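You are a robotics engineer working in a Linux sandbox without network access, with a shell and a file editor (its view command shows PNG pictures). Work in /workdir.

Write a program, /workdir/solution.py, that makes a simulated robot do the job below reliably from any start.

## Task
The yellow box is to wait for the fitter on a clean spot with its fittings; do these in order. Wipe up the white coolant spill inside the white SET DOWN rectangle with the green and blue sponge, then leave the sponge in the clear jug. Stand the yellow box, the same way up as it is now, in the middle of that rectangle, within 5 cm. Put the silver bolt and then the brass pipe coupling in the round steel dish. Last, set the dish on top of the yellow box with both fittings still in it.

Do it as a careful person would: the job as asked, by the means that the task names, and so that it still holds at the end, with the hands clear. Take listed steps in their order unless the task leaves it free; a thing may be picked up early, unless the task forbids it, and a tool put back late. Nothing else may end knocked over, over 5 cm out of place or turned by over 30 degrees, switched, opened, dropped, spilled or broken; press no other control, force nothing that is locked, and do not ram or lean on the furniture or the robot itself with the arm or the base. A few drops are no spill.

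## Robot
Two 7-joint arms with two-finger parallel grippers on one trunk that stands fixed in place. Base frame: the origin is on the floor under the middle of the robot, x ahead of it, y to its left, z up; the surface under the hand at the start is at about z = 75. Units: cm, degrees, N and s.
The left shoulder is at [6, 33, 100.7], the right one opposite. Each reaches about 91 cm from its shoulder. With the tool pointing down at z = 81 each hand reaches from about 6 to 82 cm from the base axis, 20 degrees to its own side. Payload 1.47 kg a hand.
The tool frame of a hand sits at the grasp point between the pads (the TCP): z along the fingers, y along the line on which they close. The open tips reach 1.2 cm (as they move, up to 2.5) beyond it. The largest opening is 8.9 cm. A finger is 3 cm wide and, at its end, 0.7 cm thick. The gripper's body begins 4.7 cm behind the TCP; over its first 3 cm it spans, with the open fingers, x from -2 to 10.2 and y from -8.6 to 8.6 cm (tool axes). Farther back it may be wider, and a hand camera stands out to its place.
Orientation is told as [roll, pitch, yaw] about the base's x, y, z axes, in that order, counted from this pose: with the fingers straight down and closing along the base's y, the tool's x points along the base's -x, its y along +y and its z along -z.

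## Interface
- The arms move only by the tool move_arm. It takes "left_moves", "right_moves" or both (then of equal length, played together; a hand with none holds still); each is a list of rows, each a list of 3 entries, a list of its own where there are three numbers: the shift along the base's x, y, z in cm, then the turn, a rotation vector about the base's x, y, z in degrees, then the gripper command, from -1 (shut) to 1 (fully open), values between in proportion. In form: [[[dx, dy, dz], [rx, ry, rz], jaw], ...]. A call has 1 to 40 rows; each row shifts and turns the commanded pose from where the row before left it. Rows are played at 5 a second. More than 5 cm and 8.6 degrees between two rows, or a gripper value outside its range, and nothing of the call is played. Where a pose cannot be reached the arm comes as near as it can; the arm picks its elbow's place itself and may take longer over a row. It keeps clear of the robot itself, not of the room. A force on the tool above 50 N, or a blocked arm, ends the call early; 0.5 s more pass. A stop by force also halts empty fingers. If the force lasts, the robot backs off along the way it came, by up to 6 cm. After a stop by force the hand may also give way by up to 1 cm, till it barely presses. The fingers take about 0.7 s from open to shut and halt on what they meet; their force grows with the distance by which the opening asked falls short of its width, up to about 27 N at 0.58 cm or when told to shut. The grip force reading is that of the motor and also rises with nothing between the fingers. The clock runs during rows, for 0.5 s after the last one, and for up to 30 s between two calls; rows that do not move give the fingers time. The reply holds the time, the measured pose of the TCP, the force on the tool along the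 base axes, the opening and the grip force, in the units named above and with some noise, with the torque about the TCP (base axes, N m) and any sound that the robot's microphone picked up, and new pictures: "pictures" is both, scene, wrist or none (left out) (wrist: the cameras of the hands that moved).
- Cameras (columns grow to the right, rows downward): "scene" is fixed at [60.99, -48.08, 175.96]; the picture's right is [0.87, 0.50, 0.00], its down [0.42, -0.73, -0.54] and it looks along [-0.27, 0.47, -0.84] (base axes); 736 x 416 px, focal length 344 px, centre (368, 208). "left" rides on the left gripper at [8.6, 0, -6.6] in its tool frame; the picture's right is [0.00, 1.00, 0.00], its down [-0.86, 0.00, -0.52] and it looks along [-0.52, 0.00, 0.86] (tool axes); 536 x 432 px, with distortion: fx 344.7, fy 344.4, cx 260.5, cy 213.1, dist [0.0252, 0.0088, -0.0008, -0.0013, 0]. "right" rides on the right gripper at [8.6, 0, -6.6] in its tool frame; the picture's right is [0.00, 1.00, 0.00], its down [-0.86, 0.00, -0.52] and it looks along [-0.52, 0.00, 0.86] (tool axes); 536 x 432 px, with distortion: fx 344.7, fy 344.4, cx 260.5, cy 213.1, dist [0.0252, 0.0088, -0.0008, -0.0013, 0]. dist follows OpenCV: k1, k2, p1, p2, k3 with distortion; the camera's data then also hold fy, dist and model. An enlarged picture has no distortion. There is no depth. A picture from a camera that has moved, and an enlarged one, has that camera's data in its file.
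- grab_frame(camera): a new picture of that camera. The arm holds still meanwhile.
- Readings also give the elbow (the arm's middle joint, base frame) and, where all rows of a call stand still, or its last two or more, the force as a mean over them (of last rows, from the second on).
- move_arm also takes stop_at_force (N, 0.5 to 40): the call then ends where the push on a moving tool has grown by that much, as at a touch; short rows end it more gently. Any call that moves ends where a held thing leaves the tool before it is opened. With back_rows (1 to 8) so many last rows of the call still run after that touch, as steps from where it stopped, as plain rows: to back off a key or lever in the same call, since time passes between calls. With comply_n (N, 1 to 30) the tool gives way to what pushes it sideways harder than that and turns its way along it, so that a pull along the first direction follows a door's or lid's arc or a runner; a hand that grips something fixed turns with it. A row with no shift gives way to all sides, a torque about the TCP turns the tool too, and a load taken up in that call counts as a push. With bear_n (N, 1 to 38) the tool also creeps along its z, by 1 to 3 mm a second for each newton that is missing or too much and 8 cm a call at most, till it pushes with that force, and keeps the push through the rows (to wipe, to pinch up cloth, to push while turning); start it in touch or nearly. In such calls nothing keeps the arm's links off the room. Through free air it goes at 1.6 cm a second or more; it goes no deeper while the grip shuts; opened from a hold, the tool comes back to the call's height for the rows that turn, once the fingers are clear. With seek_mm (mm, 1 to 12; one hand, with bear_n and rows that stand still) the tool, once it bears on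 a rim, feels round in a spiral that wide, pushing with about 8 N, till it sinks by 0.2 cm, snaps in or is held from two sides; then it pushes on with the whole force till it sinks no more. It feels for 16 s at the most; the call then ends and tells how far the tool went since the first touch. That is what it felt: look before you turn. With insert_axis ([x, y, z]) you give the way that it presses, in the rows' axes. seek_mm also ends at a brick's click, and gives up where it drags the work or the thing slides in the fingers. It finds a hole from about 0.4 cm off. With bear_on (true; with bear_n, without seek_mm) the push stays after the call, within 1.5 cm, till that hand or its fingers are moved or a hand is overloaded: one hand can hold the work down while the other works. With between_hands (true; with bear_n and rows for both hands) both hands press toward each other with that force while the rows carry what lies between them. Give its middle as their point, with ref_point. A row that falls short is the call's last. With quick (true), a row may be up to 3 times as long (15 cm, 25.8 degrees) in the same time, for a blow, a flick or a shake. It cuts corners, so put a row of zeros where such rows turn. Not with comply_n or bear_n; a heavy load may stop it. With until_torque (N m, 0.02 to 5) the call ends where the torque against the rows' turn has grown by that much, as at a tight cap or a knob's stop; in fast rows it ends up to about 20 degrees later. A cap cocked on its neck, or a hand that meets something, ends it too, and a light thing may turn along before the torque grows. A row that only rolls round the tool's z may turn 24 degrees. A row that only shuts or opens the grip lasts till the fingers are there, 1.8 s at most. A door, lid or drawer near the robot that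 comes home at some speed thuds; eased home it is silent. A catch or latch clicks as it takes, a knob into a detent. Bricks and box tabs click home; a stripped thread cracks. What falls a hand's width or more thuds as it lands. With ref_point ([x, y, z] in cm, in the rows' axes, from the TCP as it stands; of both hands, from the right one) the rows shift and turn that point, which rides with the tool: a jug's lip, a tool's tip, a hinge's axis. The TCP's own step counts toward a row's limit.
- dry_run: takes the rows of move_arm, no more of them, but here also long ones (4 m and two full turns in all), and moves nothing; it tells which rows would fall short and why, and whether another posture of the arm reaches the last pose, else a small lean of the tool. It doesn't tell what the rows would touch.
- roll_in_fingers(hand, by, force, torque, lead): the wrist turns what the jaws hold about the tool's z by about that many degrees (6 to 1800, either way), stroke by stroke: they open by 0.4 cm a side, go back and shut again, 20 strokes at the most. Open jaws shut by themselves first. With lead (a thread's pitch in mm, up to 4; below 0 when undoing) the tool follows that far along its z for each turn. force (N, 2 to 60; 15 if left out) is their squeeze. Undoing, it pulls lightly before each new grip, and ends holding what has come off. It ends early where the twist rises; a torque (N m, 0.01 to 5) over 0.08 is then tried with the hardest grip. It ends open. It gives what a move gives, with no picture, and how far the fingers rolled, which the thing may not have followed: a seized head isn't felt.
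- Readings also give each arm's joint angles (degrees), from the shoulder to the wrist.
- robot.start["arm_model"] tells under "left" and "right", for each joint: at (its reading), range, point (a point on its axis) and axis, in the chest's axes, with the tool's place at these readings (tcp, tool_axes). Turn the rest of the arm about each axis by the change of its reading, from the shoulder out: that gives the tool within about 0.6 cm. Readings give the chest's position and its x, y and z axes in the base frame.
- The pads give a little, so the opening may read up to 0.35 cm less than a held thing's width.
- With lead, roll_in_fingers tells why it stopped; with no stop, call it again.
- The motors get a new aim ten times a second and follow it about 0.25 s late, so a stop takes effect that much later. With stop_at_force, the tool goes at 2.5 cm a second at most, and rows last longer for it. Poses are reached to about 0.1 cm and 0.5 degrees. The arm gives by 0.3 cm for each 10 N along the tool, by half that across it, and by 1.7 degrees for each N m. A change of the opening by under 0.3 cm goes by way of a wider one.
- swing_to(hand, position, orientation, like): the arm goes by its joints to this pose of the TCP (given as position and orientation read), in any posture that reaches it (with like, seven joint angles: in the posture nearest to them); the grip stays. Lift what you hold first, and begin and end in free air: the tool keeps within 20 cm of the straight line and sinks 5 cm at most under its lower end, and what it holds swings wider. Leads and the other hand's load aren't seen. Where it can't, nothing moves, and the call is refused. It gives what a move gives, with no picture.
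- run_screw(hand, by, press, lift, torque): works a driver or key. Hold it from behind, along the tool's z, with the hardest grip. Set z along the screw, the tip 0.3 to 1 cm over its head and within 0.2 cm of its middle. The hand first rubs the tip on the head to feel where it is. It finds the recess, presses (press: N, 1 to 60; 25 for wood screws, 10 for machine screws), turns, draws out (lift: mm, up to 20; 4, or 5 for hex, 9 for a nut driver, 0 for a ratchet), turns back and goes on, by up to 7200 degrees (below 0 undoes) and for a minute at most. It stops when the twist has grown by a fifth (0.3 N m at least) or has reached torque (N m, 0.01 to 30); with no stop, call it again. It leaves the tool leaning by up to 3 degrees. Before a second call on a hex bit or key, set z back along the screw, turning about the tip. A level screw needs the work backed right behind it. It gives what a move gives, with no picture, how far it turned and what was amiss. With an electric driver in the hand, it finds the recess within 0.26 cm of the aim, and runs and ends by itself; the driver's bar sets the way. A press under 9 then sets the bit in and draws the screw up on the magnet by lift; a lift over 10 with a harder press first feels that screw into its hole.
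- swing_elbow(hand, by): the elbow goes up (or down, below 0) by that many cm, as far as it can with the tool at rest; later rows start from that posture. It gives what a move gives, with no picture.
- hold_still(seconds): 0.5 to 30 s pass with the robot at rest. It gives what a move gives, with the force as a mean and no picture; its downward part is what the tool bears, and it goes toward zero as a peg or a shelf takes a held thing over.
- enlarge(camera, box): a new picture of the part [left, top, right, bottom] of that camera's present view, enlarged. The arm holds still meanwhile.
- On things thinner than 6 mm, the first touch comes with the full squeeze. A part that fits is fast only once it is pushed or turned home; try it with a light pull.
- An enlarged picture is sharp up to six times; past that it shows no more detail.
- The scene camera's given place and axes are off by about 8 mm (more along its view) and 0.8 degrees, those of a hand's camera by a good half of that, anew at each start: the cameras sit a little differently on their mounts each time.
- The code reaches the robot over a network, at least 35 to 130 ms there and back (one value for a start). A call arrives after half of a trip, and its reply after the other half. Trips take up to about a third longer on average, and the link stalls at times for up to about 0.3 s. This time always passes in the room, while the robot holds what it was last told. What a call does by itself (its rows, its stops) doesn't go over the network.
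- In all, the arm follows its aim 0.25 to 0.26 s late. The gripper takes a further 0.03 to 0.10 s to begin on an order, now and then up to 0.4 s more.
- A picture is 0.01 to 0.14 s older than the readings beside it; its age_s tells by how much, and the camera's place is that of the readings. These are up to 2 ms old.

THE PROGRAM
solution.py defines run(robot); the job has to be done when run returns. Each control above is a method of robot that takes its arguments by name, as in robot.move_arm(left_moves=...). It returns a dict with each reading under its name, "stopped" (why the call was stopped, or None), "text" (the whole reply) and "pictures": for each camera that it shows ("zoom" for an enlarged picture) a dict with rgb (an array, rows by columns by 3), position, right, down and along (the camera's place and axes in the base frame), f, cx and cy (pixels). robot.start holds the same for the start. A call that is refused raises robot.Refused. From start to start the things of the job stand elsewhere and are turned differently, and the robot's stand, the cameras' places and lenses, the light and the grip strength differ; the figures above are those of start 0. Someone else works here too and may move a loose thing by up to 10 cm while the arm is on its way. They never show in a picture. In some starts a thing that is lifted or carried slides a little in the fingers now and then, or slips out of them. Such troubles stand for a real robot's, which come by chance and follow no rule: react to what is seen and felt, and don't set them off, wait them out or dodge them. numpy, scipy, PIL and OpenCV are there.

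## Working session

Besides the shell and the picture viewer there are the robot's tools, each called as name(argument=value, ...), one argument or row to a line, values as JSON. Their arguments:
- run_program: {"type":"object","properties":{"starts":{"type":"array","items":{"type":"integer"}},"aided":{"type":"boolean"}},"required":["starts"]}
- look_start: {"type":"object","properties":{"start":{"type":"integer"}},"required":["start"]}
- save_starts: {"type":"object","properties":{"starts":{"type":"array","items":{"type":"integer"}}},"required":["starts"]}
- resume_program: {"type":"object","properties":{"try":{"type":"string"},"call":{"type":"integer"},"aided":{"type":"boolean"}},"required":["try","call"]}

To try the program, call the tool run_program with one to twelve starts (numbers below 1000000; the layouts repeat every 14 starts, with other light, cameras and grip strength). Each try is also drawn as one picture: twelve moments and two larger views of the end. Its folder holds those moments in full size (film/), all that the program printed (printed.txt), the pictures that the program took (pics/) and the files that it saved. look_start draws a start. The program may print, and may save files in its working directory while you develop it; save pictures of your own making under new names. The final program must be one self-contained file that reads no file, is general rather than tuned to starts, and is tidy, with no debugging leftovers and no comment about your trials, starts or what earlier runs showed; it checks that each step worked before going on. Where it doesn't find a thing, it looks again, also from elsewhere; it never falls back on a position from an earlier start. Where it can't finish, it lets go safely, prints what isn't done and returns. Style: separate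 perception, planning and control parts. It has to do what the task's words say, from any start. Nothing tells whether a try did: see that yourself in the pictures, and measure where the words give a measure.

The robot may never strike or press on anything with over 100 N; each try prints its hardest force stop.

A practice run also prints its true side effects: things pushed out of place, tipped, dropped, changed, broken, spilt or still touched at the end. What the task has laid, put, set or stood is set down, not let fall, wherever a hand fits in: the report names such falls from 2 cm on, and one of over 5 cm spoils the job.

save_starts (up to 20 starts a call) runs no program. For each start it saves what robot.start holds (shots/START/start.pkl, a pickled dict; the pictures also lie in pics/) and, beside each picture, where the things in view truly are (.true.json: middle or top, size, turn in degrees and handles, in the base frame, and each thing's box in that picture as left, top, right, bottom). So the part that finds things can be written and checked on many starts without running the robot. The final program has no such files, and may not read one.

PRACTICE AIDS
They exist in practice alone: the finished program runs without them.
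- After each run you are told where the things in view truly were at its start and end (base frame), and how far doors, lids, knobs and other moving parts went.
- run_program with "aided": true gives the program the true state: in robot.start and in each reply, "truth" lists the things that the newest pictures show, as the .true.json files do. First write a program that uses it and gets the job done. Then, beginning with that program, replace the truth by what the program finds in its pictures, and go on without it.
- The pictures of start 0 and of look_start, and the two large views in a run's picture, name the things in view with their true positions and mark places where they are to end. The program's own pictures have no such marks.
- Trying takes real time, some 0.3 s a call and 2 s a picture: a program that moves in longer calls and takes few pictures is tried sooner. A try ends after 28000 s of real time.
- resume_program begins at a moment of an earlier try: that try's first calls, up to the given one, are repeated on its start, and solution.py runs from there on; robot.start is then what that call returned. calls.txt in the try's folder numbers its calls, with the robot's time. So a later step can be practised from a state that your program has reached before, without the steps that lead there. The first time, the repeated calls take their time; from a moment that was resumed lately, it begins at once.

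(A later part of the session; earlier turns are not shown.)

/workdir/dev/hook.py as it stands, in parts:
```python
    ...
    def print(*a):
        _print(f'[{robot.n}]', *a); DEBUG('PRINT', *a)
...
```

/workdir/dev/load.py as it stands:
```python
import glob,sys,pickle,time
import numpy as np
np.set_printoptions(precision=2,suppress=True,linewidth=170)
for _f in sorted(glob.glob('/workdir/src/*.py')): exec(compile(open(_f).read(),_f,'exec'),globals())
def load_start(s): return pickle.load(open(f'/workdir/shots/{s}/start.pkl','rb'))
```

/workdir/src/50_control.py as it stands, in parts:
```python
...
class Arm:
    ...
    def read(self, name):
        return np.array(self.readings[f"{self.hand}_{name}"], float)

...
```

```bash
cd /workdir && cat src/41_task.py src/60_job.py
```

```text
# ======================================================================================================
# Planning: the grasps and places of this job
# ======================================================================================================

def from_above(pose, opening, squeeze, hover=10.0, lift=3.0):
    """A stop that is entered along the fingers; the more upright these are, the better."""
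    return Stop(pose, opening, pose.backed(hover), squeeze, lift, rank=round(1.0 + pose.R[2, 2], 2))


def graspable(name, grasps, scene, models, hands=HANDS):
    """Whether one of the hands gets to one of the first two grasps with room to spare."""
    for hand, grasp in itertools.product(hands, grasps(scene, None)[:2]):
        planner = Planner(models, hand, scene)
        reach = planner.reach(name, grasp, WRIST_DOWN[0])
        if reach and clearance(planner.model.balls(reach.way_in.joints, hand_balls(grasp.opening)), planner.bodies(name)) > 2.5:
            return True
    return False


def sponge_cross_grasps(scene, shoulder):
    """From above across the sponge's width, with the fingertips clear of the bench."""
    sponge = scene["sponge"]
    _, width, height = sponge.size
    poses = [sponge.pose @ Pose((height + 0.2) * UP, tool_axes(flip, pitch))
             for pitch in (0.0, 20.0, -20.0, 35.0) for flip in (0.0, 180.0)]
    return [from_above(pose, min(width + 2.5, FULL_GAP), 0.7 * width) for pose in poses]


def sponge_end_grasps(scene, shoulder):
    """Across the sponge's width at its very end, with the fingers pointing along it as nearly as they can."""
    sponge = scene["sponge"]
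    length, width, height = sponge.size
    opening, squeeze = min(width + 2.5, FULL_GAP), 0.5 * width
    if height > length:
        return [from_above(sponge.pose @ Pose((height - 0.3) * UP, tool_axes(flip)), opening, squeeze) for flip in (0.0, 180.0)]
    poses = [sponge.pose @ Pose.upright((0.0, 0.0, 0.0), flip)
             @ Pose(np.array([length / 2 - 0.2, 0.0, max(height / 2 + 1.0, tip_depth(squeeze, pitch) + 0.3)]), tool_axes(0.0, pitch))
             for pitch in (63.0, 55.0) for flip in (0.0, 180.0)]
    return [Stop(pose, opening, pose.backed(5.0).raised(5.0), squeeze) for pose in poses]


def jug_places(scene, grip, tool):
    """The sponge hangs almost upright over the jug's floor; the hand's linkage stays just above the rim."""
    jug, sponge = scene["jug"], scene["sponge"]
    middle = grip.to_world(sponge.size[2] / 2 * UP)
    pitch = -15.0 if sponge.size[0] > sponge.size[2] else 0.0
    stops = []
    for heading in np.arange(0.0, 360.0, 20.0):
        axes = tool_axes(heading, pitch)
        point = jug.pose.p - pitch / 20.0 * direction(heading) - axes @ middle
        pose = Pose(point, axes).at_height(jug.pose.p[2] + jug.size[2] - 2.6)
        stops.append(Stop(pose, sponge.size[1] + 0.3, pose.backed(8.0), lift=14.5, press=0.0))
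    return by_turn(stops, tool)


def sponge_lay_places(models, spill=()):
    """Places in the area that leave the spill's spot in view, and from which the sponge can be taken by its end."""
    def places(scene, grip, tool):
        sponge, now = scene["sponge"], tool @ grip
        spots = [scene.area @ Pose.upright((x, y, 0.0), yaw) for x in (-2.0, 3.0) for y in (0.0, -9.0, 9.0, -14.0, 14.0)
                 for yaw in np.arange(0.0, 360.0, 30.0)]
        spots = [spot for spot in spots if np.all(Block(spot, *standing(sponge.size)).distance(np.reshape(spill, (-1, 3))) > 1.5)]
        tried, hands = {}, nearest_first(models, scene["jug"].pose.p)[:1]
        for spot in sorted(spots, key=lambda spot: level_distance(spot.p, now.p) + 0.1 * abs(wrap(spot.yaw - now.yaw))):
            key = (*np.round(spot.p, 1), round(spot.yaw) % 180)
            if key not in tried:
                tried[key] = graspable("sponge", sponge_end_grasps, scene.with_thing(replace(sponge, pose=spot)), models, hands)
            if tried[key]:
                yield from_above(spot @ grip.inverse(), min(sponge.size[1] + 2.0, FULL_GAP), 0.0, hover=5.0)
    return places


def wiping_strokes(spill):
    """Lanes along the area, to and fro, that cover the spill."""
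    def strokes(scene, course, grip, shape, bodies):
        local = scene.area.to_local(spill)
        low, high = local.min(axis=0), local.max(axis=0)
        middle, half = (low[0] + high[0]) / 2, max((high[0] - low[0]) / 2 - 2.0, 2.0)
        lanes = middle + half * np.array([0.0, -1.0, 1.0, 0.0])
        now = course.pose @ grip
        turns = sorted(np.arange(0.0, 360.0, 45.0), key=lambda yaw: abs(wrap(scene.area.yaw + yaw - now.yaw)) + 2 * (yaw % 180))
        for yaw, order in itertools.product(turns, (1, -1)):
            ends = (low[1] - 4.5, high[1] + 4.5)[::order]
            corners = [scene.area @ Pose.upright((x, y, 0.0), yaw) @ grip.inverse()
                       for lane, x in enumerate(lanes) for y in ends[::(-1) ** lane]]
            above = course.onward().travel(corners[0].raised(2.0), shape, bodies)
            wiped = above and above.onward().along(polyline([above.pose, *corners], 2.0), shape, bodies, 0.8)
            lifted = wiped and wiped.onward().straight(corners[-1].raised(3.0), shape, bodies)
            if lifted:
                return above, replace(wiped, poses=tuple(corners)), lifted
        return None
    return strokes


def box_grasps(scene, shoulder):
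    """The top sheet is pinched from the open side, with the fingers pointing at the centre of mass."""
    box, stops = scene["box"], []
    for yaw, side in itertools.product((0.0, -10.0, 10.0, -20.0, 20.0), (90.0, -90.0)):
        depth = 4.0 - 0.02 * abs(yaw)
        x = BOX_LIP_X + depth
        point = np.array([x, (x - BOX_MASS_X) * np.tan(np.radians(yaw)), box.size[2] - 0.12])
        pose = box.pose @ Pose(point, tool_axes(yaw, -90.0) @ turn("z", side))
        if pose.R[:, 0] @ box.pose.R[:, 0] < 0.01:      # the camera must not lead
            stops.append(Stop(pose, 3.0, pose.backed(9.0), 0.0, lift=1.5, press=8.0))
    return stops


def box_places(scene, grip, tool):
    spots = [scene.area @ Pose.upright((x, y, 0.0), yaw) for x, y in ((0.0, 0.0), (1.5, 0.0), (0.0, -2.0), (0.0, 2.0))
             for yaw in (0.0, 8.0, -8.0)]
    poses = [spot @ grip.inverse() for spot in spots]
    return [Stop(pose, 2.0, pose.backed(9.0), lift=1.5, press=8.0) for pose in poses]


def fitting_grasps(name, headings=(0.0, 180.0)):
    """From above, across the fitting or, at a heading of 90 degrees, from end to end."""
    leans = ((0.0, 0.0), (0.0, 12.0), (0.0, -12.0), (20.0, 0.0), (-20.0, 0.0), (35.0, 0.0), (-35.0, 0.0))

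    def grasps(scene, shoulder):
        thing, stops = scene[name], []
        for (pitch, roll), heading in itertools.product(leans, headings):
            width = thing.size[1 if heading % 180 == 0 else 0]
            axes, opening = tool_axes(heading, pitch, roll), width + 2.4
            if opening * abs(np.sin(np.radians(roll))) > 0.7 * thing.size[2]:
                continue
            height = tip_depth(width, pitch) + 0.2 + abs(np.sin(np.radians(roll))) * opening / 2
            point = axes[:, 2] * (height - thing.size[2] / 2) / axes[2, 2] + thing.size[2] / 2 * UP
            stops.append(from_above(thing.pose @ Pose(point, axes), opening, 0.0))
        return stops
    return grasps


def dish_places(name):
    """The first fitting goes to one side of the dish's floor, so that the second has room beside it."""
    def places(scene, grip, tool):
        dish, width = scene["dish"], scene[name].size[1]
        offsets = (3.2, -3.2) if name == "bolt" else (1.8, -1.8, 0.0)
        spots = [Pose.upright(dish.pose.p + DISH_FLOOR * UP, yaw) @ Pose.upright((0.0, offset, 0.0))
                 for yaw in (tool @ grip).yaw + np.arange(0.0, 360.0, 15.0) for offset in offsets]
        return by_turn([from_above(spot @ grip.inverse(), width + 1.0, 0.0, hover=7.0, lift=6.5) for spot in spots], tool)
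    return places


def sponge_presses(scene, shoulder):
    """The fingertips just over the sponge's top, in a row along it, and leaning either way if need be."""
    sponge = scene["sponge"]
    gap = 0.4 * sponge.size[0] - 1.4
    poses = [sponge.pose @ Pose((sponge.size[2] + 0.5) * UP, tool_axes(heading, pitch)).backed(tip_reach(gap))
             for pitch in (0.0, -15.0, 15.0, -30.0, 30.0) for heading in (90.0, -90.0)]
    return [from_above(pose, gap, gap, lift=0.0) for pose in poses]


def open_places(name, lift, models):
    """Places on the bench from which the thing is easy to take; a fitting's are out of the way of the box."""
    def places(scene, grip, tool):
        thing, now = scene[name], (tool @ grip).at_height(BENCH_Z)
        grasps = fitting_grasps(name) if name in FITTINGS else sponge_cross_grasps
        opening = min(np.abs(grip.R[1]) @ thing.size + 1.5, FULL_GAP)
        for distance, heading in itertools.product((6.0, 10.0, 14.0, 20.0, 26.0, 32.0, 38.0), np.arange(0.0, 360.0, 30.0)):
            spot = now.shifted(distance * direction(heading))
            laid = replace(thing, pose=spot)
            if not scene.on_worktop(spot.p, 6.0) or (name in FITTINGS and lies_in(laid, kept_clear(scene) + scene.bodies(name), 4.0)):
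                continue
            if graspable(name, grasps, scene.with_thing(laid), models):
                yield from_above(spot @ grip.inverse(), opening, 0.0, hover=7.0, lift=lift)
    return places


def kept_clear(scene, for_box=True):
    """The bodies that no fitting should lie in: the area and, while it is to be brought there, the lane of the box."""
    area, box = Block(scene.area, *standing((*AREA_SIZE, 5.0))), scene.things.get("box")
    lane = [box.pose, *leg(box.pose, scene.area)] if box and for_box else []
    return [area, *(Block(pose, *standing(SIZE["box"])) for pose in lane)]


def lies_in(thing, bodies, margin):
    return min(body.distance(thing.bodies[0].surface()).min() for body in bodies) < margin


def dish_grasps(scene, shoulder):
    """The wall is pinched, on the side toward the shoulder if it can be, with the fingers along its slope."""
    dish, stops = scene["dish"], []
    radius, height = RINGS["dish"][1]
    nearest = heading_of(shoulder - dish.pose.p)
    for turned, side in itertools.product(sorted(np.arange(-160.0, 181.0, 20.0), key=abs), (1.0, -1.0)):
        outward = nearest + turned
        point = dish.pose.p + (radius - 0.2) * direction(outward) + (height - 0.05) * UP
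        stops.append(from_above(Pose(point, tool_axes(outward + side * 90.0, 0.0, -side * DISH_WALL_SLOPE)), 3.0, 0.0))
    return stops


def box_top_places(scene, grip, tool):
    box = scene["box"]
    middle = box.pose.to_world(((BOX_LIP_X + box.size[0] / 2) / 2, -0.5, box.size[2]))
    poses = [Pose.upright(middle, (tool @ grip).yaw + yaw) @ grip.inverse() for yaw in np.arange(0.0, 360.0, 20.0)]
    return by_turn([from_above(pose, 2.4, 0.0, hover=7.0, lift=2.5) for pose in poses], tool)


def wiping(spill, models):
    return Errand("sponge", sponge_cross_grasps, sponge_lay_places(models, spill), strokes=wiping_strokes(spill))


def relaying(models):
    return Errand("sponge", sponge_cross_grasps, sponge_lay_places(models))


def stowing(name):
    """The errand that brings a thing to its holder."""
    if name == "sponge":
        return Errand(name, sponge_end_grasps, jug_places, HOLDERS[name])
    if name == "dish":
        return Errand(name, dish_grasps, box_top_places, HOLDERS[name], step=3.0)
    return Errand(name, fitting_grasps(name), dish_places(name), HOLDERS[name])


def moving_aside(name, models):
    return Errand(name, fitting_grasps(name, (0.0, 180.0, 90.0, -90.0)), open_places(name, 3.0, models))


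def dragging(models):
    return Errand("sponge", sponge_presses, open_places("sponge", 0.0, models), drags=True, step=1.0, margin=0.8)


STANDING_BOX = Errand("box", box_grasps, box_places, wrists=WRIST_LEVEL, step=2.5, margin=0.8)


# ======================================================================================================
# The job
# ======================================================================================================

STEPS = {"spill": "the spill is not wiped up", "sponge": "the sponge is not in the jug",
         "box": "the box is not in the middle of the rectangle", "bolt": "the bolt is not in the dish",
         "coupling": "the coupling is not in the dish", "dish": "the dish is not on the box"}
MOST_TRIES = 9          # for each step
MOST_SETBACKS = 20
MOST_WIPES = 3
BOX_TOLERANCE = 3.5


class Job:
    """Looks at the bench, does the first step that isn't done, and looks again, until all are."""

    def __init__(self, robot):
        readings = dict(robot.start)
        self.lookout = Lookout(robot, {hand: Arm(robot, readings, hand) for hand in HANDS})
        self.failed_grasps = []
        self.spill, self.wipes = (), 0
        self.undone = list(STEPS)

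    def run(self):
        tries, setbacks = dict.fromkeys(STEPS, 0), 0
        while setbacks < MOST_SETBACKS:
            try:
                scene = self.take_stock()
                steps = [step for step in self.undone if step != "spill" or self.wipes < MOST_WIPES]
                if not steps or tries[steps[0]] == MOST_TRIES:
                    return
                tries[steps[0]] += 1
                self.work_on(steps[0], scene)
            except Setback as setback:
                setbacks += 1
                print(f"Setback: {setback}.")

    def take_stock(self):
        scene, views = self.lookout.survey()
        if not ("sponge" in scene.things and scene["sponge"].stowed):
            self.spill = self.look_for_spill(scene, views)
            DEBUG("spill", len(self.spill))
        self.undone = [step for step in STEPS if not self.is_done(step, scene)]
        DEBUG("undone", self.undone)
        return scene

    def look_for_spill(self, scene, views):
        """Points that span what is left of the spill. One that no view shows may be anywhere, so the area is wiped widely."""
        spill = find_spill(scene.hiding(views), scene.area)
        if len(spill) or self.wipes:
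            return spill
        spill = find_spill(scene.hiding(self.lookout.close_views(scene.area, 3)), scene.area)
        return spill if len(spill) else scene.area.to_world(corners_between((-7.5, -12.0, 0.0), (7.5, 12.0, 0.0)))

    def is_done(self, step, scene):
        if step == "spill":
            return self.wipes > 0 and len(self.spill) == 0
        if step not in scene.things:
            return False
        if step == "box":
            return level_distance(scene["box"].pose.p, scene.area.p) < BOX_TOLERANCE
        return scene[step].stowed

    def errands_for(self, step, scene):
        """The errands that make room for the step, the one that does it, and those that may help where it can't be done."""
        models = self.lookout.models
        loose = [scene[name] for name in FITTINGS if name in scene.things and not scene[name].stowed]
        clearing = [moving_aside(thing.name, models) for thing in loose
                    if lies_in(thing, kept_clear(scene, step == "box"), 1.5 if step == "box" else 0.0)]
        if step == "spill":
            return [*clearing, wiping(self.spill, models), dragging(models)]
        if step == "sponge":
            return [stowing(step), relaying(models), dragging(models)]
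        if step == "box":
            return [*clearing, STANDING_BOX]
        return [stowing(step), *([moving_aside(step, models)] if step in FITTINGS else [])]

    def work_on(self, step, scene):
        errands = self.errands_for(step, scene)
        plans = ((errand, plan_errand(errand, scene, self.lookout.models, self.failed_grasps)) for errand in errands)
        plan = roomiest((plan for plan in plans if plan[1]), lambda plan: plan[1].way_in.room, 1.0, most=len(errands))
        if plan is None:
            raise Setback(f"there is no way to take the {errands[0].name}")
        errand, reach = plan
        DEBUG("errand", step, errand.name, "drag" * errand.drags, reach.hand, reach.grasp.pose.p.round(1), reach.way_in.joints.round())
        try:
            Worker(self.lookout, errand, reach).run()
        except Setback:
            self.failed_grasps.append(reach.grasp.pose)
            raise
        self.wipes += errand.strokes is not None


def run(robot):
    job = Job(robot)
    try:
        job.run()
    except GiveUp as trouble:
        print(f"Stopped: {trouble}.")
    print("Not done: " + "; ".join(STEPS[step] for step in job.undone) + "." if job.undone else "The job is done.")
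```

```bash
cd /workdir && cat src/40_errands.py src/51_lookout.py
```

```text
# ======================================================================================================
# Planning: errands, each of which takes a thing and puts it down elsewhere
# ======================================================================================================

SWING_Z = BENCH_Z + 31.0                    # the empty hand swings only from this height up
ROOMY = 1.5                                 # a plan with this much room needs no better one
WRIST_DOWN = ((0.0, 70.0),)                 # joints five and six to start from, for a hand that points down
WRIST_LEVEL = ((-120.0, 50.0), (120.0, 50.0))


@dataclass(frozen=True, eq=False)
class Stop:
    """A pose at which the hand grips or lets go, and how the empty hand gets in or out."""
    pose: Pose
    opening: float
    outside: Pose
    squeeze: float = 0.0    # the opening asked for in the grip
    lift: float = 3.0       # the full hand comes and goes straight over this height
    press: float = 3.5      # the push that tells that the thing is down; with none it is let go unsupported
    rank: float = 0.0       # the lower, the better

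    def moved(self, change):
        return replace(self, pose=change @ self.pose, outside=change @ self.outside)


@dataclass(frozen=True, eq=False)
class Errand:
    """grasps(scene, shoulder) and places(scene, grip, tool) give the stops to choose from, the best first."""
    name: str
    grasps: object
    places: object
    holder: str = None
    strokes: object = None  # what is done with the thing on the way
    drags: bool = False     # the thing isn't lifted, but slid along under the fingertips
    wrists: tuple = WRIST_DOWN
    step: float = 4.0
    margin: float = 1.5


@dataclass(frozen=True, eq=False)
class Reach:
    """The way of the empty hand: swings to above the thing, then rows to the outside of the grasp and into it."""
    hand: str
    grasp: Stop
    swings: list
    way_down: Course
    way_in: Course


@dataclass(frozen=True, eq=False)
class Delivery:
    """The way of the full hand to just above the place."""
    place: Stop
    across: Course
    room: float


@dataclass(frozen=True, eq=False)
class Planner:
    """Plans for one arm, while the other is at rest."""
    models: dict
    hand: str
    scene: Scene

    @property
    def model(self):
        return self.models[self.hand]

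    @cached_property
    def fixed(self):
        return self.scene.equipment + [model.resting_body for model in self.models.values() if model is not self.model]

    def bodies(self, *but):
        return self.fixed + self.scene.bodies(*but)

    def around(self, name, *but):
        """The bodies that are left when the thing is taken with what is in it."""
        return self.bodies(name, *self.scene.contents(name), *but)

    def reach(self, name, grasp, wrist):
        """The reach from the arm's rest to the grasp, or None."""
        narrow, wide = hand_balls(grasp.opening), hand_balls(FULL_GAP)
        beside = self.bodies(name, self.scene[name].stowed and HOLDERS[name])
        if clearance(place_balls(grasp.pose, narrow), beside) < 0.3:
            return None
        for pose in high_poses(self.model, grasp.outside):
            joints = self.model.posture(pose, wrist)
            if joints is None:
                continue
            entry = Course(self.model, pose, joints)
            way_down = entry.straight(grasp.outside, wide, self.bodies(), 1.0, 4.5)
            way_in = way_down and way_down.onward().straight(grasp.pose, narrow, beside)
            swings = way_in and self.model.rest.swings_to(entry, self.bodies())
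            if swings:
                return Reach(self.hand, grasp, swings, way_down, way_in)
        return None

    def way_out(self, course, stop, beside, afterwards):
        """The course of the empty hand from the stop to a pose from which it can swing to its rest; or None."""
        out = course.straight(stop.outside, hand_balls(stop.opening), beside)
        for pose in high_poses(self.model, stop.outside) if out else ():
            up = out.straight(pose, hand_balls(stop.opening), beside, 1.0, 4.5)
            if up and up.swings_to(self.model.rest, afterwards):
                return up
        return None

    def delivery(self, errand, course, grip, gap):
        """A good delivery for a hand that has lifted the thing, or None; grip is the thing's pose in the tool frame."""
        thing = self.scene[errand.name]
        shape, around = loaded_shape(thing, grip, gap), self.around(errand.name)
        beside = self.around(errand.name, errand.holder) + (self.scene["jug"].bodies[1:2] if errand.holder == "jug" else [])

        def deliveries():
            for place in errand.places(self.scene, grip, course.pose):
                if clearance(place_balls(place.pose, np.vstack([shape, hand_balls(place.opening)])), beside) < 0.3:
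                    continue
                if self.model.solve(course.joints, place.pose, rounds=20) is None:
                    continue
                carry = course.straight if errand.drags else course.travel
                across = carry(place.pose.raised(place.lift), shape, around, errand.margin, errand.step)
                down = across and across.straight(place.pose, shape, beside)
                away = down and self.way_out(down, place, beside, around + replace(thing, pose=place.pose @ grip).bodies)
                if away:
                    yield Delivery(place, across, away.room)

        return roomiest(deliveries(), lambda delivery: delivery.room, min(ROOMY, course.room), most=4)

    def strokes(self, errand, course, grip, gap):
        return errand.strokes(self.scene, course, grip, loaded_shape(self.scene[errand.name], grip, gap), self.around(errand.name))

    def whole(self, errand, grasp, wrist):
        """The reach to the grasp, if the whole errand can be done from it; else None."""
        reach = self.reach(errand.name, grasp, wrist)
        if reach is None:
            return None
        thing = self.scene[errand.name]
        grip = grasp.pose.inverse() @ thing.pose
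        clear = self.around(errand.name, thing.stowed and HOLDERS[errand.name])
        course = reach.way_in.straight(grasp.pose.raised(grasp.lift), loaded_shape(thing, grip, grasp.squeeze), clear)
        if course and errand.strokes:
            course = (self.strokes(errand, course, grip, grasp.squeeze) or [None])[-1]
        return reach if course and self.delivery(errand, course.onward(), grip, grasp.squeeze) else None


def plan_errand(errand, scene, models, failed=()):
    """The reach with which one of the arms can do the whole errand, or None. Grasps that have failed come last."""
    def rank(choice):
        pose = choice[1].pose
        return choice[1].rank + sum(np.allclose(pose.R, old.R, atol=0.1) and level_distance(pose.p, old.p) < 1.0 for old in failed)

    planners = [Planner(models, hand, scene) for hand in nearest_first(models, scene[errand.name].pose.p)]
    choices = [(planner, grasp, wrist) for planner in planners
               for grasp in errand.grasps(scene, planner.model.shoulder) for wrist in errand.wrists]
    reaches = (planner.whole(errand, grasp, wrist) for planner, grasp, wrist in sorted(choices, key=rank))
    return roomiest(filter(None, reaches), lambda reach: reach.way_in.room, ROOMY, most=6)


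def roomiest(plans, room, enough, most):
    """The first plan with enough room, or else the one with the most among the first few."""
    tried = []
    for plan in itertools.islice(plans, most):
        if room(plan) >= enough:
            return plan
        tried.append(plan)
    return max(tried, key=room, default=None)


def loaded_shape(thing, grip, gap):
    """The hand's balls with the thing in it."""
    points = replace(thing, pose=Pose.upright((0.0, 0.0, 0.0))).bodies[0].surface()
    return np.vstack([hand_balls(gap), np.insert(grip.to_world(points), 3, 0.0, axis=1)])


def high_poses(model, pose):
    """Poses above this one from which the hand may swing, drawn toward the shoulder if need be."""
    inward = direction(heading_of(model.shoulder - pose.p))
    height = max(pose.p[2], SWING_Z + 6.0 * abs(pose.R[2, 1]))
    return [pose.at_height(height + more).shifted(pull * inward) for pull, more in ((0.0, 0.0), (9.0, 0.0), (4.0, 8.0))]


def nearest_first(models, point):
    return sorted(models, key=lambda hand: level_distance(models[hand].shoulder, point))


def by_turn(stops, tool):
    """The stops, those first that take the least turn from the tool's pose."""
    return sorted(stops, key=lambda stop: -np.trace(stop.pose.R @ tool.R.T))


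def tip_depth(gap, pitch):
    """How far the lowest corner of the fingertips lies below the TCP."""
    return tip_reach(gap) * np.cos(np.radians(pitch)) + 1.55 * abs(np.sin(np.radians(pitch)))


# ======================================================================================================
# Control: looking
# ======================================================================================================

# Where the TCP stands for a picture, from the middle of the area, with the tool's heading and pitch.
VIEWPOINTS = {"left": (((-20.0, 6.0, 44.0), 35.0, 18.0), ((-8.0, 10.0, 36.0), 180.0, 20.0)),
              "right": (((-20.0, -46.0, 44.0), -30.0, 18.0), ((-16.0, -26.0, 38.0), 180.0, 20.0))}
MORE_VIEWPOINTS = {"left": (((-24.0, 10.0, 36.0), 90.0, 20.0), ((-18.0, -6.0, 36.0), -120.0, 20.0)),
                   "right": (((-22.0, -52.0, 36.0), -120.0, 20.0), ((-22.0, -24.0, 36.0), 70.0, 20.0))}
STRAIGHT_AHEAD = Pose.upright((58.0, 10.0, BENCH_Z))


class Lookout:
    """Takes the cameras to where they see the bench, and reads the scene from their pictures."""

    def __init__(self, robot, arms):
        self.robot, self.arms = robot, arms
        self.models = {hand: arm.model for hand, arm in arms.items()}
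        self.corrections = {}
        self.scene = self.overview = None

    def view_of(self, camera, picture):
        view = View.of(camera, picture, self.corrections.get(camera, NO_CORRECTION))
        return view.without_balls(np.vstack([arm.balls for arm in self.arms.values()]))

    def view(self, camera):
        return self.view_of(camera, self.robot.grab_frame(camera=camera)["pictures"][camera])

    def tour(self, arm, poses, enough=None):
        """The views from those of the poses that the arm gets to; it ends at its rest."""
        views, bodies = [], Planner(self.models, arm.hand, self.scene).bodies()
        for pose in poses:
            joints = arm.model.posture(pose) if len(views) != enough else None
            swings = joints is not None and arm.course.swings_to(Course(arm.model, pose, joints), bodies)
            if swings:
                arm.swing(swings)
                views.append(self.view(arm.hand))
        arm.park(bodies)
        return views

    def round_of(self, viewpoints):
        views = []
        for hand, arm in self.arms.items():
            arm.park(Planner(self.models, hand, self.scene).bodies())
        for hand, arm in self.arms.items():
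            views += self.tour(arm, [self.scene.area @ Pose(np.array(point), tool_axes(heading, pitch))
                                     for point, heading, pitch in viewpoints[hand]])
        return views

    def close_views(self, spot, count):
        """Views of the spot from near by, across each other."""
        hand = nearest_first(self.models, spot.p)[0]
        z, side = max(spot.p[2] + 22.0, SWING_Z + 2.5), 1.0 if hand == "left" else -1.0
        poses = [Pose(spot.p - 6.0 * direction(heading), tool_axes(heading, 5.0)).at_height(z)
                 for heading in side * np.array([100.0, -160.0, 30.0, -90.0])]
        return self.tour(self.arms[hand], poses, count)

    def first_views(self):
        """Finds the area, and with its tape how the hand cameras sit; gives the views that this took."""
        area = find_area([self.view_of(*shown) for shown in self.robot.start["pictures"].items()])
        for _ in range(3):
            self.scene = Scene(area or STRAIGHT_AHEAD, {})
            views = self.round_of(VIEWPOINTS)
            area = find_area(views) or find_area([self.view("scene"), *self.round_of(MORE_VIEWPOINTS)])
            if area and level_distance(area.p, self.scene.area.p) < 6.0:
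                area, self.corrections = fit_area(views, area)
                self.scene = Scene(area, {})
                return [view.corrected(self.corrections[view.hand]) for view in views]
        raise GiveUp("the SET DOWN rectangle isn't to be seen")

    def survey(self):
        """The scene as it is now, and the views of it. What isn't seen at once is looked for from more places."""
        views = self.round_of(VIEWPOINTS) if self.corrections else self.first_views()
        scene = read_scene(views, self.scene)
        if len(scene.things) < len(SIZE):
            views += self.round_of(MORE_VIEWPOINTS)
            if "dish" in scene.things:
                views += self.close_views(scene["dish"].pose, 2)
            scene = read_scene(views, self.scene)
        jug = scene.things.get("jug")
        if jug and jug is not self.scene.things.get("jug"):
            self.scene = scene
            scene = scene.with_thing(replace(jug, pose=turned_to_handle(jug.pose, views + self.close_views(jug.pose, 1))))
        self.scene, self.overview = scene, self.view("scene")
        return scene, views

    def expect(self, thing):
        self.scene = self.scene.with_thing(thing)

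    def confirm(self, name, arm, load=()):
        """The thing as a fresh picture shows it. The box is too big for the near hand's camera, so the fixed one is asked."""
        thing = self.scene[name]
        if name != "box":
            thing = find_again(name, [self.view(arm.hand).without(load)], self.scene)
        elif colour_has_spread(name, self.overview, self.view("scene").without(load), thing.bodies[0]):
            thing = None
        if thing is None:
            raise Setback(f"the {name} isn't where it was")
        return thing
```

```bash
cd /workdir && ls runs/012_start29 runs/012_start29/film | head -40; grep -n "^10[3-9]\|^110" runs/012_start29/calls.txt | cut -c1-400
```

```text
runs/012_start29:
calls.txt
film
film.png
log.pkl
pics
printed.txt
solution.py
trace.txt

runs/012_start29/film:
00_0s.png
01_38s.png
02_71s.png
03_108s.png
04_158s.png
05_201s.png
06_279s.png
07_335s.png
08_448s.png
09_610s.png
10_664s.png
11_718s.png
103:103 255.8 s move_arm
104:104 257.6 s move_arm
105:105 258.6 s move_arm
106:106 259.9 s hold_still
107:107 264.8 s move_arm
108:108 266.1 s move_arm
109:109 268.3 s move_arm
110:110 270.3 s move_arm
```

```bash
cd /workdir && cat dev/spy.py dev/hook.py dev/tr.sh dev/mk.sh && sed -n 1,40p dev/surv.py
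```

```text
class Spy:
    """dev only: logs calls, pictures and the truth"""
    def __init__(s, robot):
        s._r=robot; s.start=robot.start; s.Refused=robot.Refused; s.log=[]; s.T={}; s.n=0; s.tag='start'; s.f=open('trace.txt','w'); s.keep(robot.start)
    def keep(s,r):
        for t in r.get('truth') or []:
            if t['name'] not in ('sponge','measuring jug','yellow box','bolt','steel parts dish','brass coupling','fixture table set-down area'): continue
            o=s.T.get(t['name']); k='centre' if 'centre' in t else 'top'
            if o is not None and np.linalg.norm(np.subtract(o[k],t[k]))>0.45 or (o is not None and abs(wrap(o.get('yaw',0)-t.get('yaw',0)))>4):
                s.f.write(f"      TRUTH {t['name']} {o[k]} -> {t[k]} yaw {t.get('yaw')} tilt {t.get('tilt')}\n")
            s.T[t['name']]=t
        for c,p in (r.get('pictures') or {}).items():
            p=dict(p); ok,buf=cv2.imencode('.png',p.pop('rgb')); p['png']=buf
            s.log.append(dict(tag=s.tag,n=s.n,cam=c,pic=p,T=dict(s.T),last={k:v for k,v in r.items() if k not in('pictures','text','arm_model','truth')}))
    def __getattr__(s,name):
        fn=getattr(s._r,name)
        def call(**k):
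            s.n+=1
            try: r=fn(**k)
            except s.Refused as e:
                s.f.write(f'{s.n} {name} REFUSED {e}\n'); s.f.flush(); raise
            h=k.get('hand') or k.get('camera') or ('left' if 'left_moves' in k else 'right' if 'right_moves' in k else None)
            o={a:(len(b) if a.endswith('moves') else np.round(b,0).tolist() if isinstance(b,list) else b) for a,b in k.items() if a not in('hand','position','orientation')}
            line=f"{s.n} t{r.get('t')} {name} {o}"
            for h in ([h] if h in HANDS else HANDS if name=='hold_still' else []):
                if h+'_position' in r and name not in('grab_frame','enlarge'): line+=f" {h[0]} p{r[h+'_position']} o{r[h+'_orientation']} F{r[h+'_force']} T{r[h+'_torque']} gap{r[h+'_finger_gap']} g{r[h+'_grasp_force']} q{np.round(r[h+'_joint angles']).astype(int).tolist()}".replace(', ',',')
            if r.get('stopped'): line+=' STOP '+str(r['stopped'])
            known=('t:','left_','right_','chest','left joints','right joints','stopped')
            extra=[l for l in r.get('text','').split('\n') if l and not l.startswith(known) and 'picture' not in l]
            if extra: line+=' | '+' | '.join(extra)[:300]
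            s.f.write(line+'\n'); s.keep(r); s.f.flush()
            return r
        return call
    def save(s):
        import pickle; pickle.dump(s.log,open('log.pkl','wb'))


_run = run
def run(robot):
    global DEBUG
    robot = Spy(robot)
    def DEBUG(*w):
        robot.f.write('   # ' + ' '.join(str(x) for x in w) + '\n'); robot.f.flush()
        if w[0] in ('errand', 'undone'): robot.tag = ' '.join(str(x) for x in w[:2])
    global print
    _print = print
    def print(*a):
        _print(f'[{robot.n}]', *a); DEBUG('PRINT', *a)
    try: _run(robot)
    finally: robot.save()
#!/bin/bash
# tr.sh run_dir [from to]: compact trace
awk -v a=${2:-0} -v b=${3:-99999} '/^[0-9]/{n=$1} n>=a&&n<=b' /workdir/runs/$1/trace.txt | grep -v "grab_frame" | sed -E "s/move_arm //; s/_moves//; s/stopped in row//; s/the force on the tool changed by as much as was asked.*/TOUCH/; s/ T\[[^]]*\]//; s/'stop_at_force'/F/; s/\{'like'[^}]*\}//; s/ \((left|right) hand\)//" | cut -c1-${W:-200}
#!/bin/bash
# mk.sh [extra files]: builds solution.py
cd /workdir; cat src/*.py "$@" > solution.py; python3 -m py_compile solution.py && wc -l solution.py
exec(open('/workdir/dev/load.py').read())
def load_log(path):
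    L=pickle.load(open(path,'rb'))
    for e in L:
        e['pic']['rgb']=cv2.imdecode(e['pic'].pop('png'),1)
    return L
def survey(s):
    return load_log(glob.glob(f'/workdir/runs/00[78]_start{s}/log.pkl')[0])
def montage(ims,out,cols,labels=None,maxw=1700):
    w=max(i.shape[1] for i in ims); h=max(i.shape[0] for i in ims)
    rows=(len(ims)+cols-1)//cols
    M=np.zeros((h*rows,w*cols,3),np.uint8)
    for k,i in enumerate(ims):
        if i.ndim==2: i=np.dstack([i]*3)
        i=np.ascontiguousarray(np.clip(i,0,255).astype(np.uint8))
        if labels: cv2.putText(i,str(labels[k]),(4,14),0,0.5,(255,0,255),1,cv2.LINE_AA)
        M[(k//cols)*h:(k//cols)*h+i.shape[0],(k%cols)*w:(k%cols)*w+i.shape[1]]=i
    if M.shape[1]>maxw: M=cv2.resize(M,(maxw,M.shape[0]*maxw//M.shape[1]),interpolation=cv2.INTER_AREA)
    cv2.imwrite(out,M[:,:,::-1])

MOUNT=Pose(np.array([8.6,0,-6.6]),np.column_stack([[0,1,0],[-.857,0,-.515],[-.515,0,.857]]))
def entry_view(e,C=None,gap=FULL_GAP):
    p=e['pic']; cam=Pose(np.array(p['position']),np.column_stack([p['right'],p['down'],p['along']]))
    return View.of(e['cam'],p,C[e['cam']] if C else NO_CORRECTION).without_balls(place_balls(cam@MOUNT.inverse(),hand_balls(gap)))
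def survey_views(s,L=None):
    L=L or survey(s); E={e['tag']+(e['cam'][0] if e['tag']=='start' else ''):e for e in L if e['cam']!='scene'}
    T=L[-1]['T']; vs=[entry_view(E[k]) for k in ('L1','R1','L2','R2')]
    area,C=fit_area(vs,Pose.upright(T['fixture table set-down area']['top']))
    return {k:entry_view(e,C) for k,e in E.items()},T,area
def true_pose(T,name):
    t=T[{'jug':'measuring jug','dish':'steel parts dish','box':'yellow box','coupling':'brass coupling'}.get(name,name)]
    p=np.array([*t['centre'][:2],t['foot_top_z'][0] if 'foot_top_z' in t else 75.0])
    if name=='sponge':
        c=np.array(t['corners']); d=max((c[1]-c[0],c[2]-c[1]),key=np.linalg.norm); return Pose.upright(p,heading_of(d))
    if name=='jug': p=p-1.45*direction(t['yaw'])
    return Pose.upright(p,t['yaw'])
def true_scene(T):
    return Scene(Pose.upright(T['fixture table set-down area']['top']),{n:Thing(n,true_pose(T,n),SIZE[n]) for n in SIZE})
def scene_error(sc,T):
    o=''
```

View /workdir/runs/012_start29/film.png

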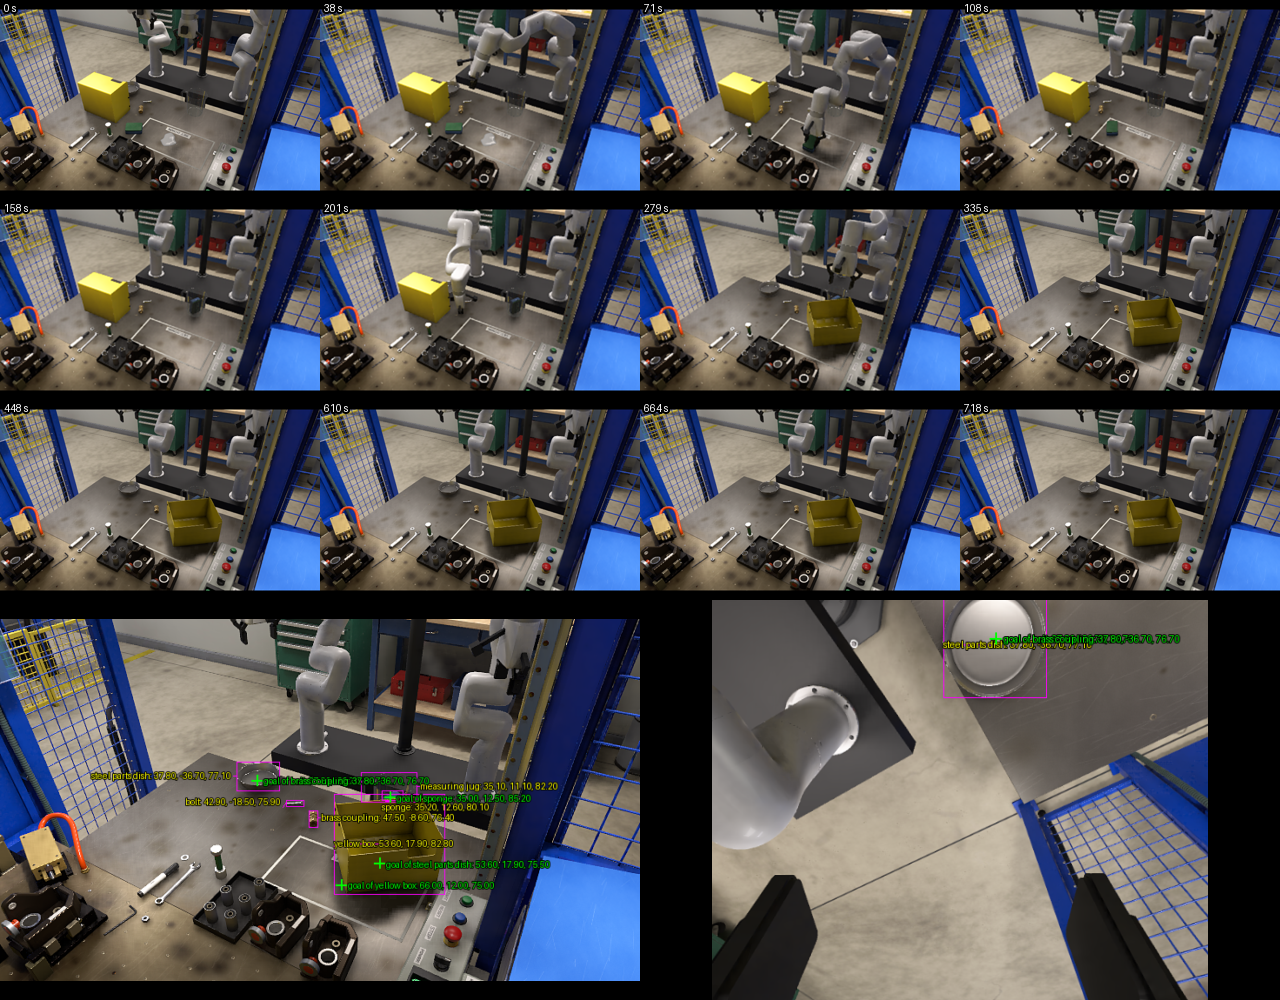

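```bash
cd /workdir && grep -l "isn't in the hand" runs/*/trace.txt; for f in $(grep -l "isn't in the hand" runs/01[12]*/trace.txt); do echo == $f; grep -B12 "isn't in the hand" $f | grep -v "grab_frame\|swing_to" | sed -E 's/ q\[[^]]*\]//g; s/ T\[[^]]*\]//g' | cut -c1-260 | tail -9; done
```

```text
runs/010_start7/trace.txt
runs/011_start20/trace.txt
runs/012_start29/trace.txt
runs/012_start30/trace.txt
== runs/011_start20/trace.txt
   # spread 0 0
221 t532.0 move_arm {'left_moves': 5} l p[52.0,7.43,96.32] o[90.1,0.1,-83.3] F[0.0,-0.1,-0.5] gap3.04 g0.1
222 t537.4 move_arm {'left_moves': 24, 'stop_at_force': 5.0} l p[61.0,8.46,96.41] o[90.1,0.1,-83.2] F[0.2,-0.8,0.0] gap3.04 g0.0
223 t539.0 move_arm {'left_moves': 4} l p[61.01,8.46,96.41] o[90.1,0.1,-83.2] F[-0.5,0.6,0.5] gap0.0 g19.3
224 t540.0 move_arm {'left_moves': 2} l p[61.0,8.46,98.43] o[90.1,0.1,-83.2] F[-0.4,-0.4,-0.2] gap0.0 g19.9
225 t541.8 move_arm {'left_moves': 4} l p[61.0,8.46,98.43] o[90.1,0.1,-83.2] F[0.6,0.3,-0.3] gap2.99 g0.1
226 t544.0 move_arm {'left_moves': 8} l p[52.19,7.5,112.14] o[90.0,0.1,-83.2] F[-1.1,-0.6,0.2] gap2.99 g0.0
227 t546.0 move_arm {'left_moves': 5} l p[52.23,7.46,112.07] o[90.1,0.1,-83.2] F[0.2,0.0,-0.9] gap8.89 g0.1
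   # PRINT Setback: the box isn't in the hand
== runs/012_start29/trace.txt
108 t266.1 move_arm {'right_moves': 3} r p[63.71,13.33,97.97] o[-90.2,0.1,72.1] F[-2.2,1.5,-0.7] gap2.99 g0.1
      TRUTH yellow box [66.2, 12.0, 86.9] -> [65.3, 12.2, 86.1] yaw -4.0 tilt 2
109 t268.3 move_arm {'right_moves': 8} r p[55.09,16.07,112.05] o[-90.0,0.2,72.0] F[-0.6,-0.6,-0.7] gap2.99 g0.0
      TRUTH sponge [37.1, 13.2, 80.1] -> [34.7, 11.3, 80.3] yaw None tilt None
      TRUTH measuring jug [36.9, 11.7, 82.2] -> [35.1, 11.1, 82.2] yaw -85.0 tilt 0
      TRUTH yellow box [65.3, 12.2, 86.1] -> [53.6, 17.9, 82.8] yaw 62.0 tilt 90
110 t270.3 move_arm {'right_moves': 5} r p[55.03,16.07,112.11] o[-90.1,-0.1,72.0] F[0.2,-0.6,0.5] gap8.87 g0.0
      TRUTH sponge [34.7, 11.3, 80.3] -> [35.2, 12.6, 80.1] yaw None tilt None
   # PRINT Setback: the box isn't in the hand.
== runs/012_start30/trace.txt
104 t248.4 move_arm {'right_moves': 5} r p[38.84,-7.9,87.61] o[-0.1,0.2,-1.4] F[0.4,-0.1,0.3] gap3.59 g0.0
105 t249.2 move_arm {'right_moves': 1} r p[38.47,-7.63,87.62] o[-0.1,0.2,-1.4] F[-0.1,0.8,1.1] gap3.59 g0.1
106 t255.0 move_arm {'right_moves': 26, 'stop_at_force': 5.0} r p[38.57,-7.56,77.63] o[-0.1,0.2,-1.4] F[-0.2,1.2,-0.3] gap3.59 g0.0
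      TRUTH bolt [38.6, -7.7, 75.9] -> [42.3, -14.8, 75.9] yaw -172.0 tilt 0
107 t256.7 move_arm {'right_moves': 4} r p[38.56,-7.57,77.63] o[-0.1,0.2,-1.4] F[0.4,-0.4,0.2] gap0.0 g22.6
108 t257.9 move_arm {'right_moves': 3} r p[38.51,-7.7,80.65] o[0.1,0.0,-1.4] F[-0.2,0.4,0.1] gap0.0 g22.4
109 t260.1 move_arm {'right_moves': 8} r p[38.38,-7.59,106.29] o[0.1,0.1,-1.4] F[0.6,0.3,-0.6] gap0.0 g23.0
110 t262.4 move_arm {'right_moves': 6} r p[38.4,-7.58,106.33] o[0.1,0.0,-1.4] F[-0.2,0.1,0.2] gap8.87 g0.1
   # PRINT Setback: the bolt isn't in the hand.
```

```bash
cd /workdir && grep -n "leaves\|left the\|slid\|slip\|thud" runs/*/trace.txt | sed -E 's/ q\[[^]]*\]//g; s/ T\[[^]]*\]//g' | cut -c1-330 | head -20; echo; grep -A3 "errand box" runs/011_start20/trace.txt | head -3 | cut -c1-200;  grep -n "Setback" runs/01[12]*/trace.txt | cut -c1-170
```

```text
runs/011_start17/trace.txt:210:135 t341.8 move_arm {'right_moves': 9} r p[38.55,-17.96,84.14] o[-0.3,-0.2,132.2] F[1.0,-1.7,-0.5] gap0.03 g20.5 STOP stopped in row 8 (right hand): the held thing left the tool; the commanded pose is now the measured one
runs/011_start17/trace.txt:216:   # PRINT Setback: the right arm stopped: stopped in row 8 (right hand): the held thing left the tool; the commanded pose is now the measured one
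runs/011_start20/trace.txt:130:82 t203.4 move_arm {'right_moves': 22} r p[58.33,13.22,98.55] o[-90.0,-0.2,77.8] F[-0.2,-0.4,-0.1] gap0.01 g20.1 STOP stopped in row 22 (right hand): the held thing left the tool; the commanded pose is now the measured one
runs/011_start20/trace.txt:136:   # PRINT Setback: the right arm stopped: stopped in row 22 (right hand): the held thing left the tool; the commanded pose is now the measured one

   # errand box box  right [ 54.1 -34.4  96.5] [  24.   -6.  -12.  158. -143.   68. -107.]
74 t179.0 swing_to {'like': [27.0, -51.0, -6.0, 165.0, -117.0, 51.0, -148.0]} r p[45.69,-31.14,111.91] o[-89.9,-0.1,68.8] F[0.1,0.2,0.6] T[0.01,0.01,-0.01] gap8.84 g0.1 q[24,-50,-4,165,-116,49,-146]
75 t185.8 move_arm {'right_moves': 4, 'stop_at_force': 8.0} r p[45.64,-31.13,96.61] o[-89.9,-0.2,68.8] F[0.7,-0.4,-0.4] T[-0.01,0.03,0.0] gap8.84 g0.0 q[27,-21,0,172,-128,71,-112]
runs/011_start17/trace.txt:216:   # PRINT Setback: the right arm stopped: stopped in row 8 (right hand): the held thing left the tool; the commanded pose is now the measu
runs/011_start18/trace.txt:221:   # PRINT Setback: the bolt isn't to be seen
runs/011_start18/trace.txt:263:   # PRINT Setback: the bolt isn't to be seen
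runs/011_start18/trace.txt:305:   # PRINT Setback: the bolt isn't to be seen
runs/011_start18/trace.txt:347:   # PRINT Setback: the bolt isn't to be seen
runs/011_start18/trace.txt:389:   # PRINT Setback: the bolt isn't to be seen
runs/011_start18/trace.txt:431:   # PRINT Setback: the bolt isn't to be seen
runs/011_start20/trace.txt:136:   # PRINT Setback: the right arm stopped: stopped in row 22 (right hand): the held thing left the tool; the commanded pose is now the meas
runs/011_start20/trace.txt:178:   # PRINT Setback: the box isn't to be seen
runs/011_start20/trace.txt:220:   # PRINT Setback: the box isn't to be seen
runs/011_start20/trace.txt:253:   # PRINT Setback: the box isn't in the hand
runs/011_start20/trace.txt:286:   # PRINT Setback: the box isn't in the hand
runs/011_start20/trace.txt:321:   # PRINT Setback: the box isn't in the hand
runs/011_start20/trace.txt:354:   # PRINT Setback: the box isn't in the hand
runs/011_start21/trace.txt:275:   # PRINT Setback: the box isn't where it was
runs/011_start21/trace.txt:329:   # PRINT Setback: the box isn't where it was
runs/011_start21/trace.txt:383:   # PRINT Setback: the box isn't where it was
runs/011_start21/trace.txt:437:   # PRINT Setback: the box isn't where it was
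runs/011_start21/trace.txt:491:   # PRINT Setback: the box isn't where it was
runs/011_start21/trace.txt:545:   # PRINT Setback: the box isn't where it was
runs/011_start21/trace.txt:599:   # PRINT Setback: the box isn't where it was
runs/012_start29/trace.txt:180:   # PRINT Setback: the box isn't in the hand.
runs/012_start29/trace.txt:225:   # PRINT Setback: the box isn't to be seen.
runs/012_start29/trace.txt:267:   # PRINT Setback: the box isn't to be seen.
runs/012_start29/trace.txt:309:   # PRINT Setback: the box isn't to be seen.
runs/012_start29/trace.txt:351:   # PRINT Setback: the box isn't to be seen.
runs/012_start29/trace.txt:393:   # PRINT Setback: the box isn't to be seen.
runs/012_start29/trace.txt:435:   # PRINT Setback: the box isn't to be seen.
runs/012_start29/trace.txt:477:   # PRINT Setback: the box isn't to be seen.
runs/012_start30/trace.txt:174:   # PRINT Setback: the bolt isn't in the hand.
```

```bash
cd /workdir && cat dev/ed.py && python3 - <<'EOF'
exec(open('/workdir/dev/ed.py').read())
import inspect
print([n for n in dir() if not n.startswith('_')])
EOF
```

```text
def sub(f,a,b,n=1):
    f='/workdir/src/'+f if '/' not in f else f
    s=open(f).read(); assert s.count(a)>=1,(f,a); assert n==0 or s.count(a)==n,(f,a,s.count(a)); open(f,'w').write(s.replace(a,b))
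def between(f,a,b,new):
    """replaces from the start of a up to (not including) b; b=None: to the end"""
    f='/workdir/src/'+f if '/' not in f else f
    s=open(f).read(); assert s.count(a)==1,(f,a,s.count(a)); i=s.index(a); j=len(s) if b is None else s.index(b,i+1)
    open(f,'w').write(s[:i]+new+s[j:])
['between', 'inspect', 'sub']
```

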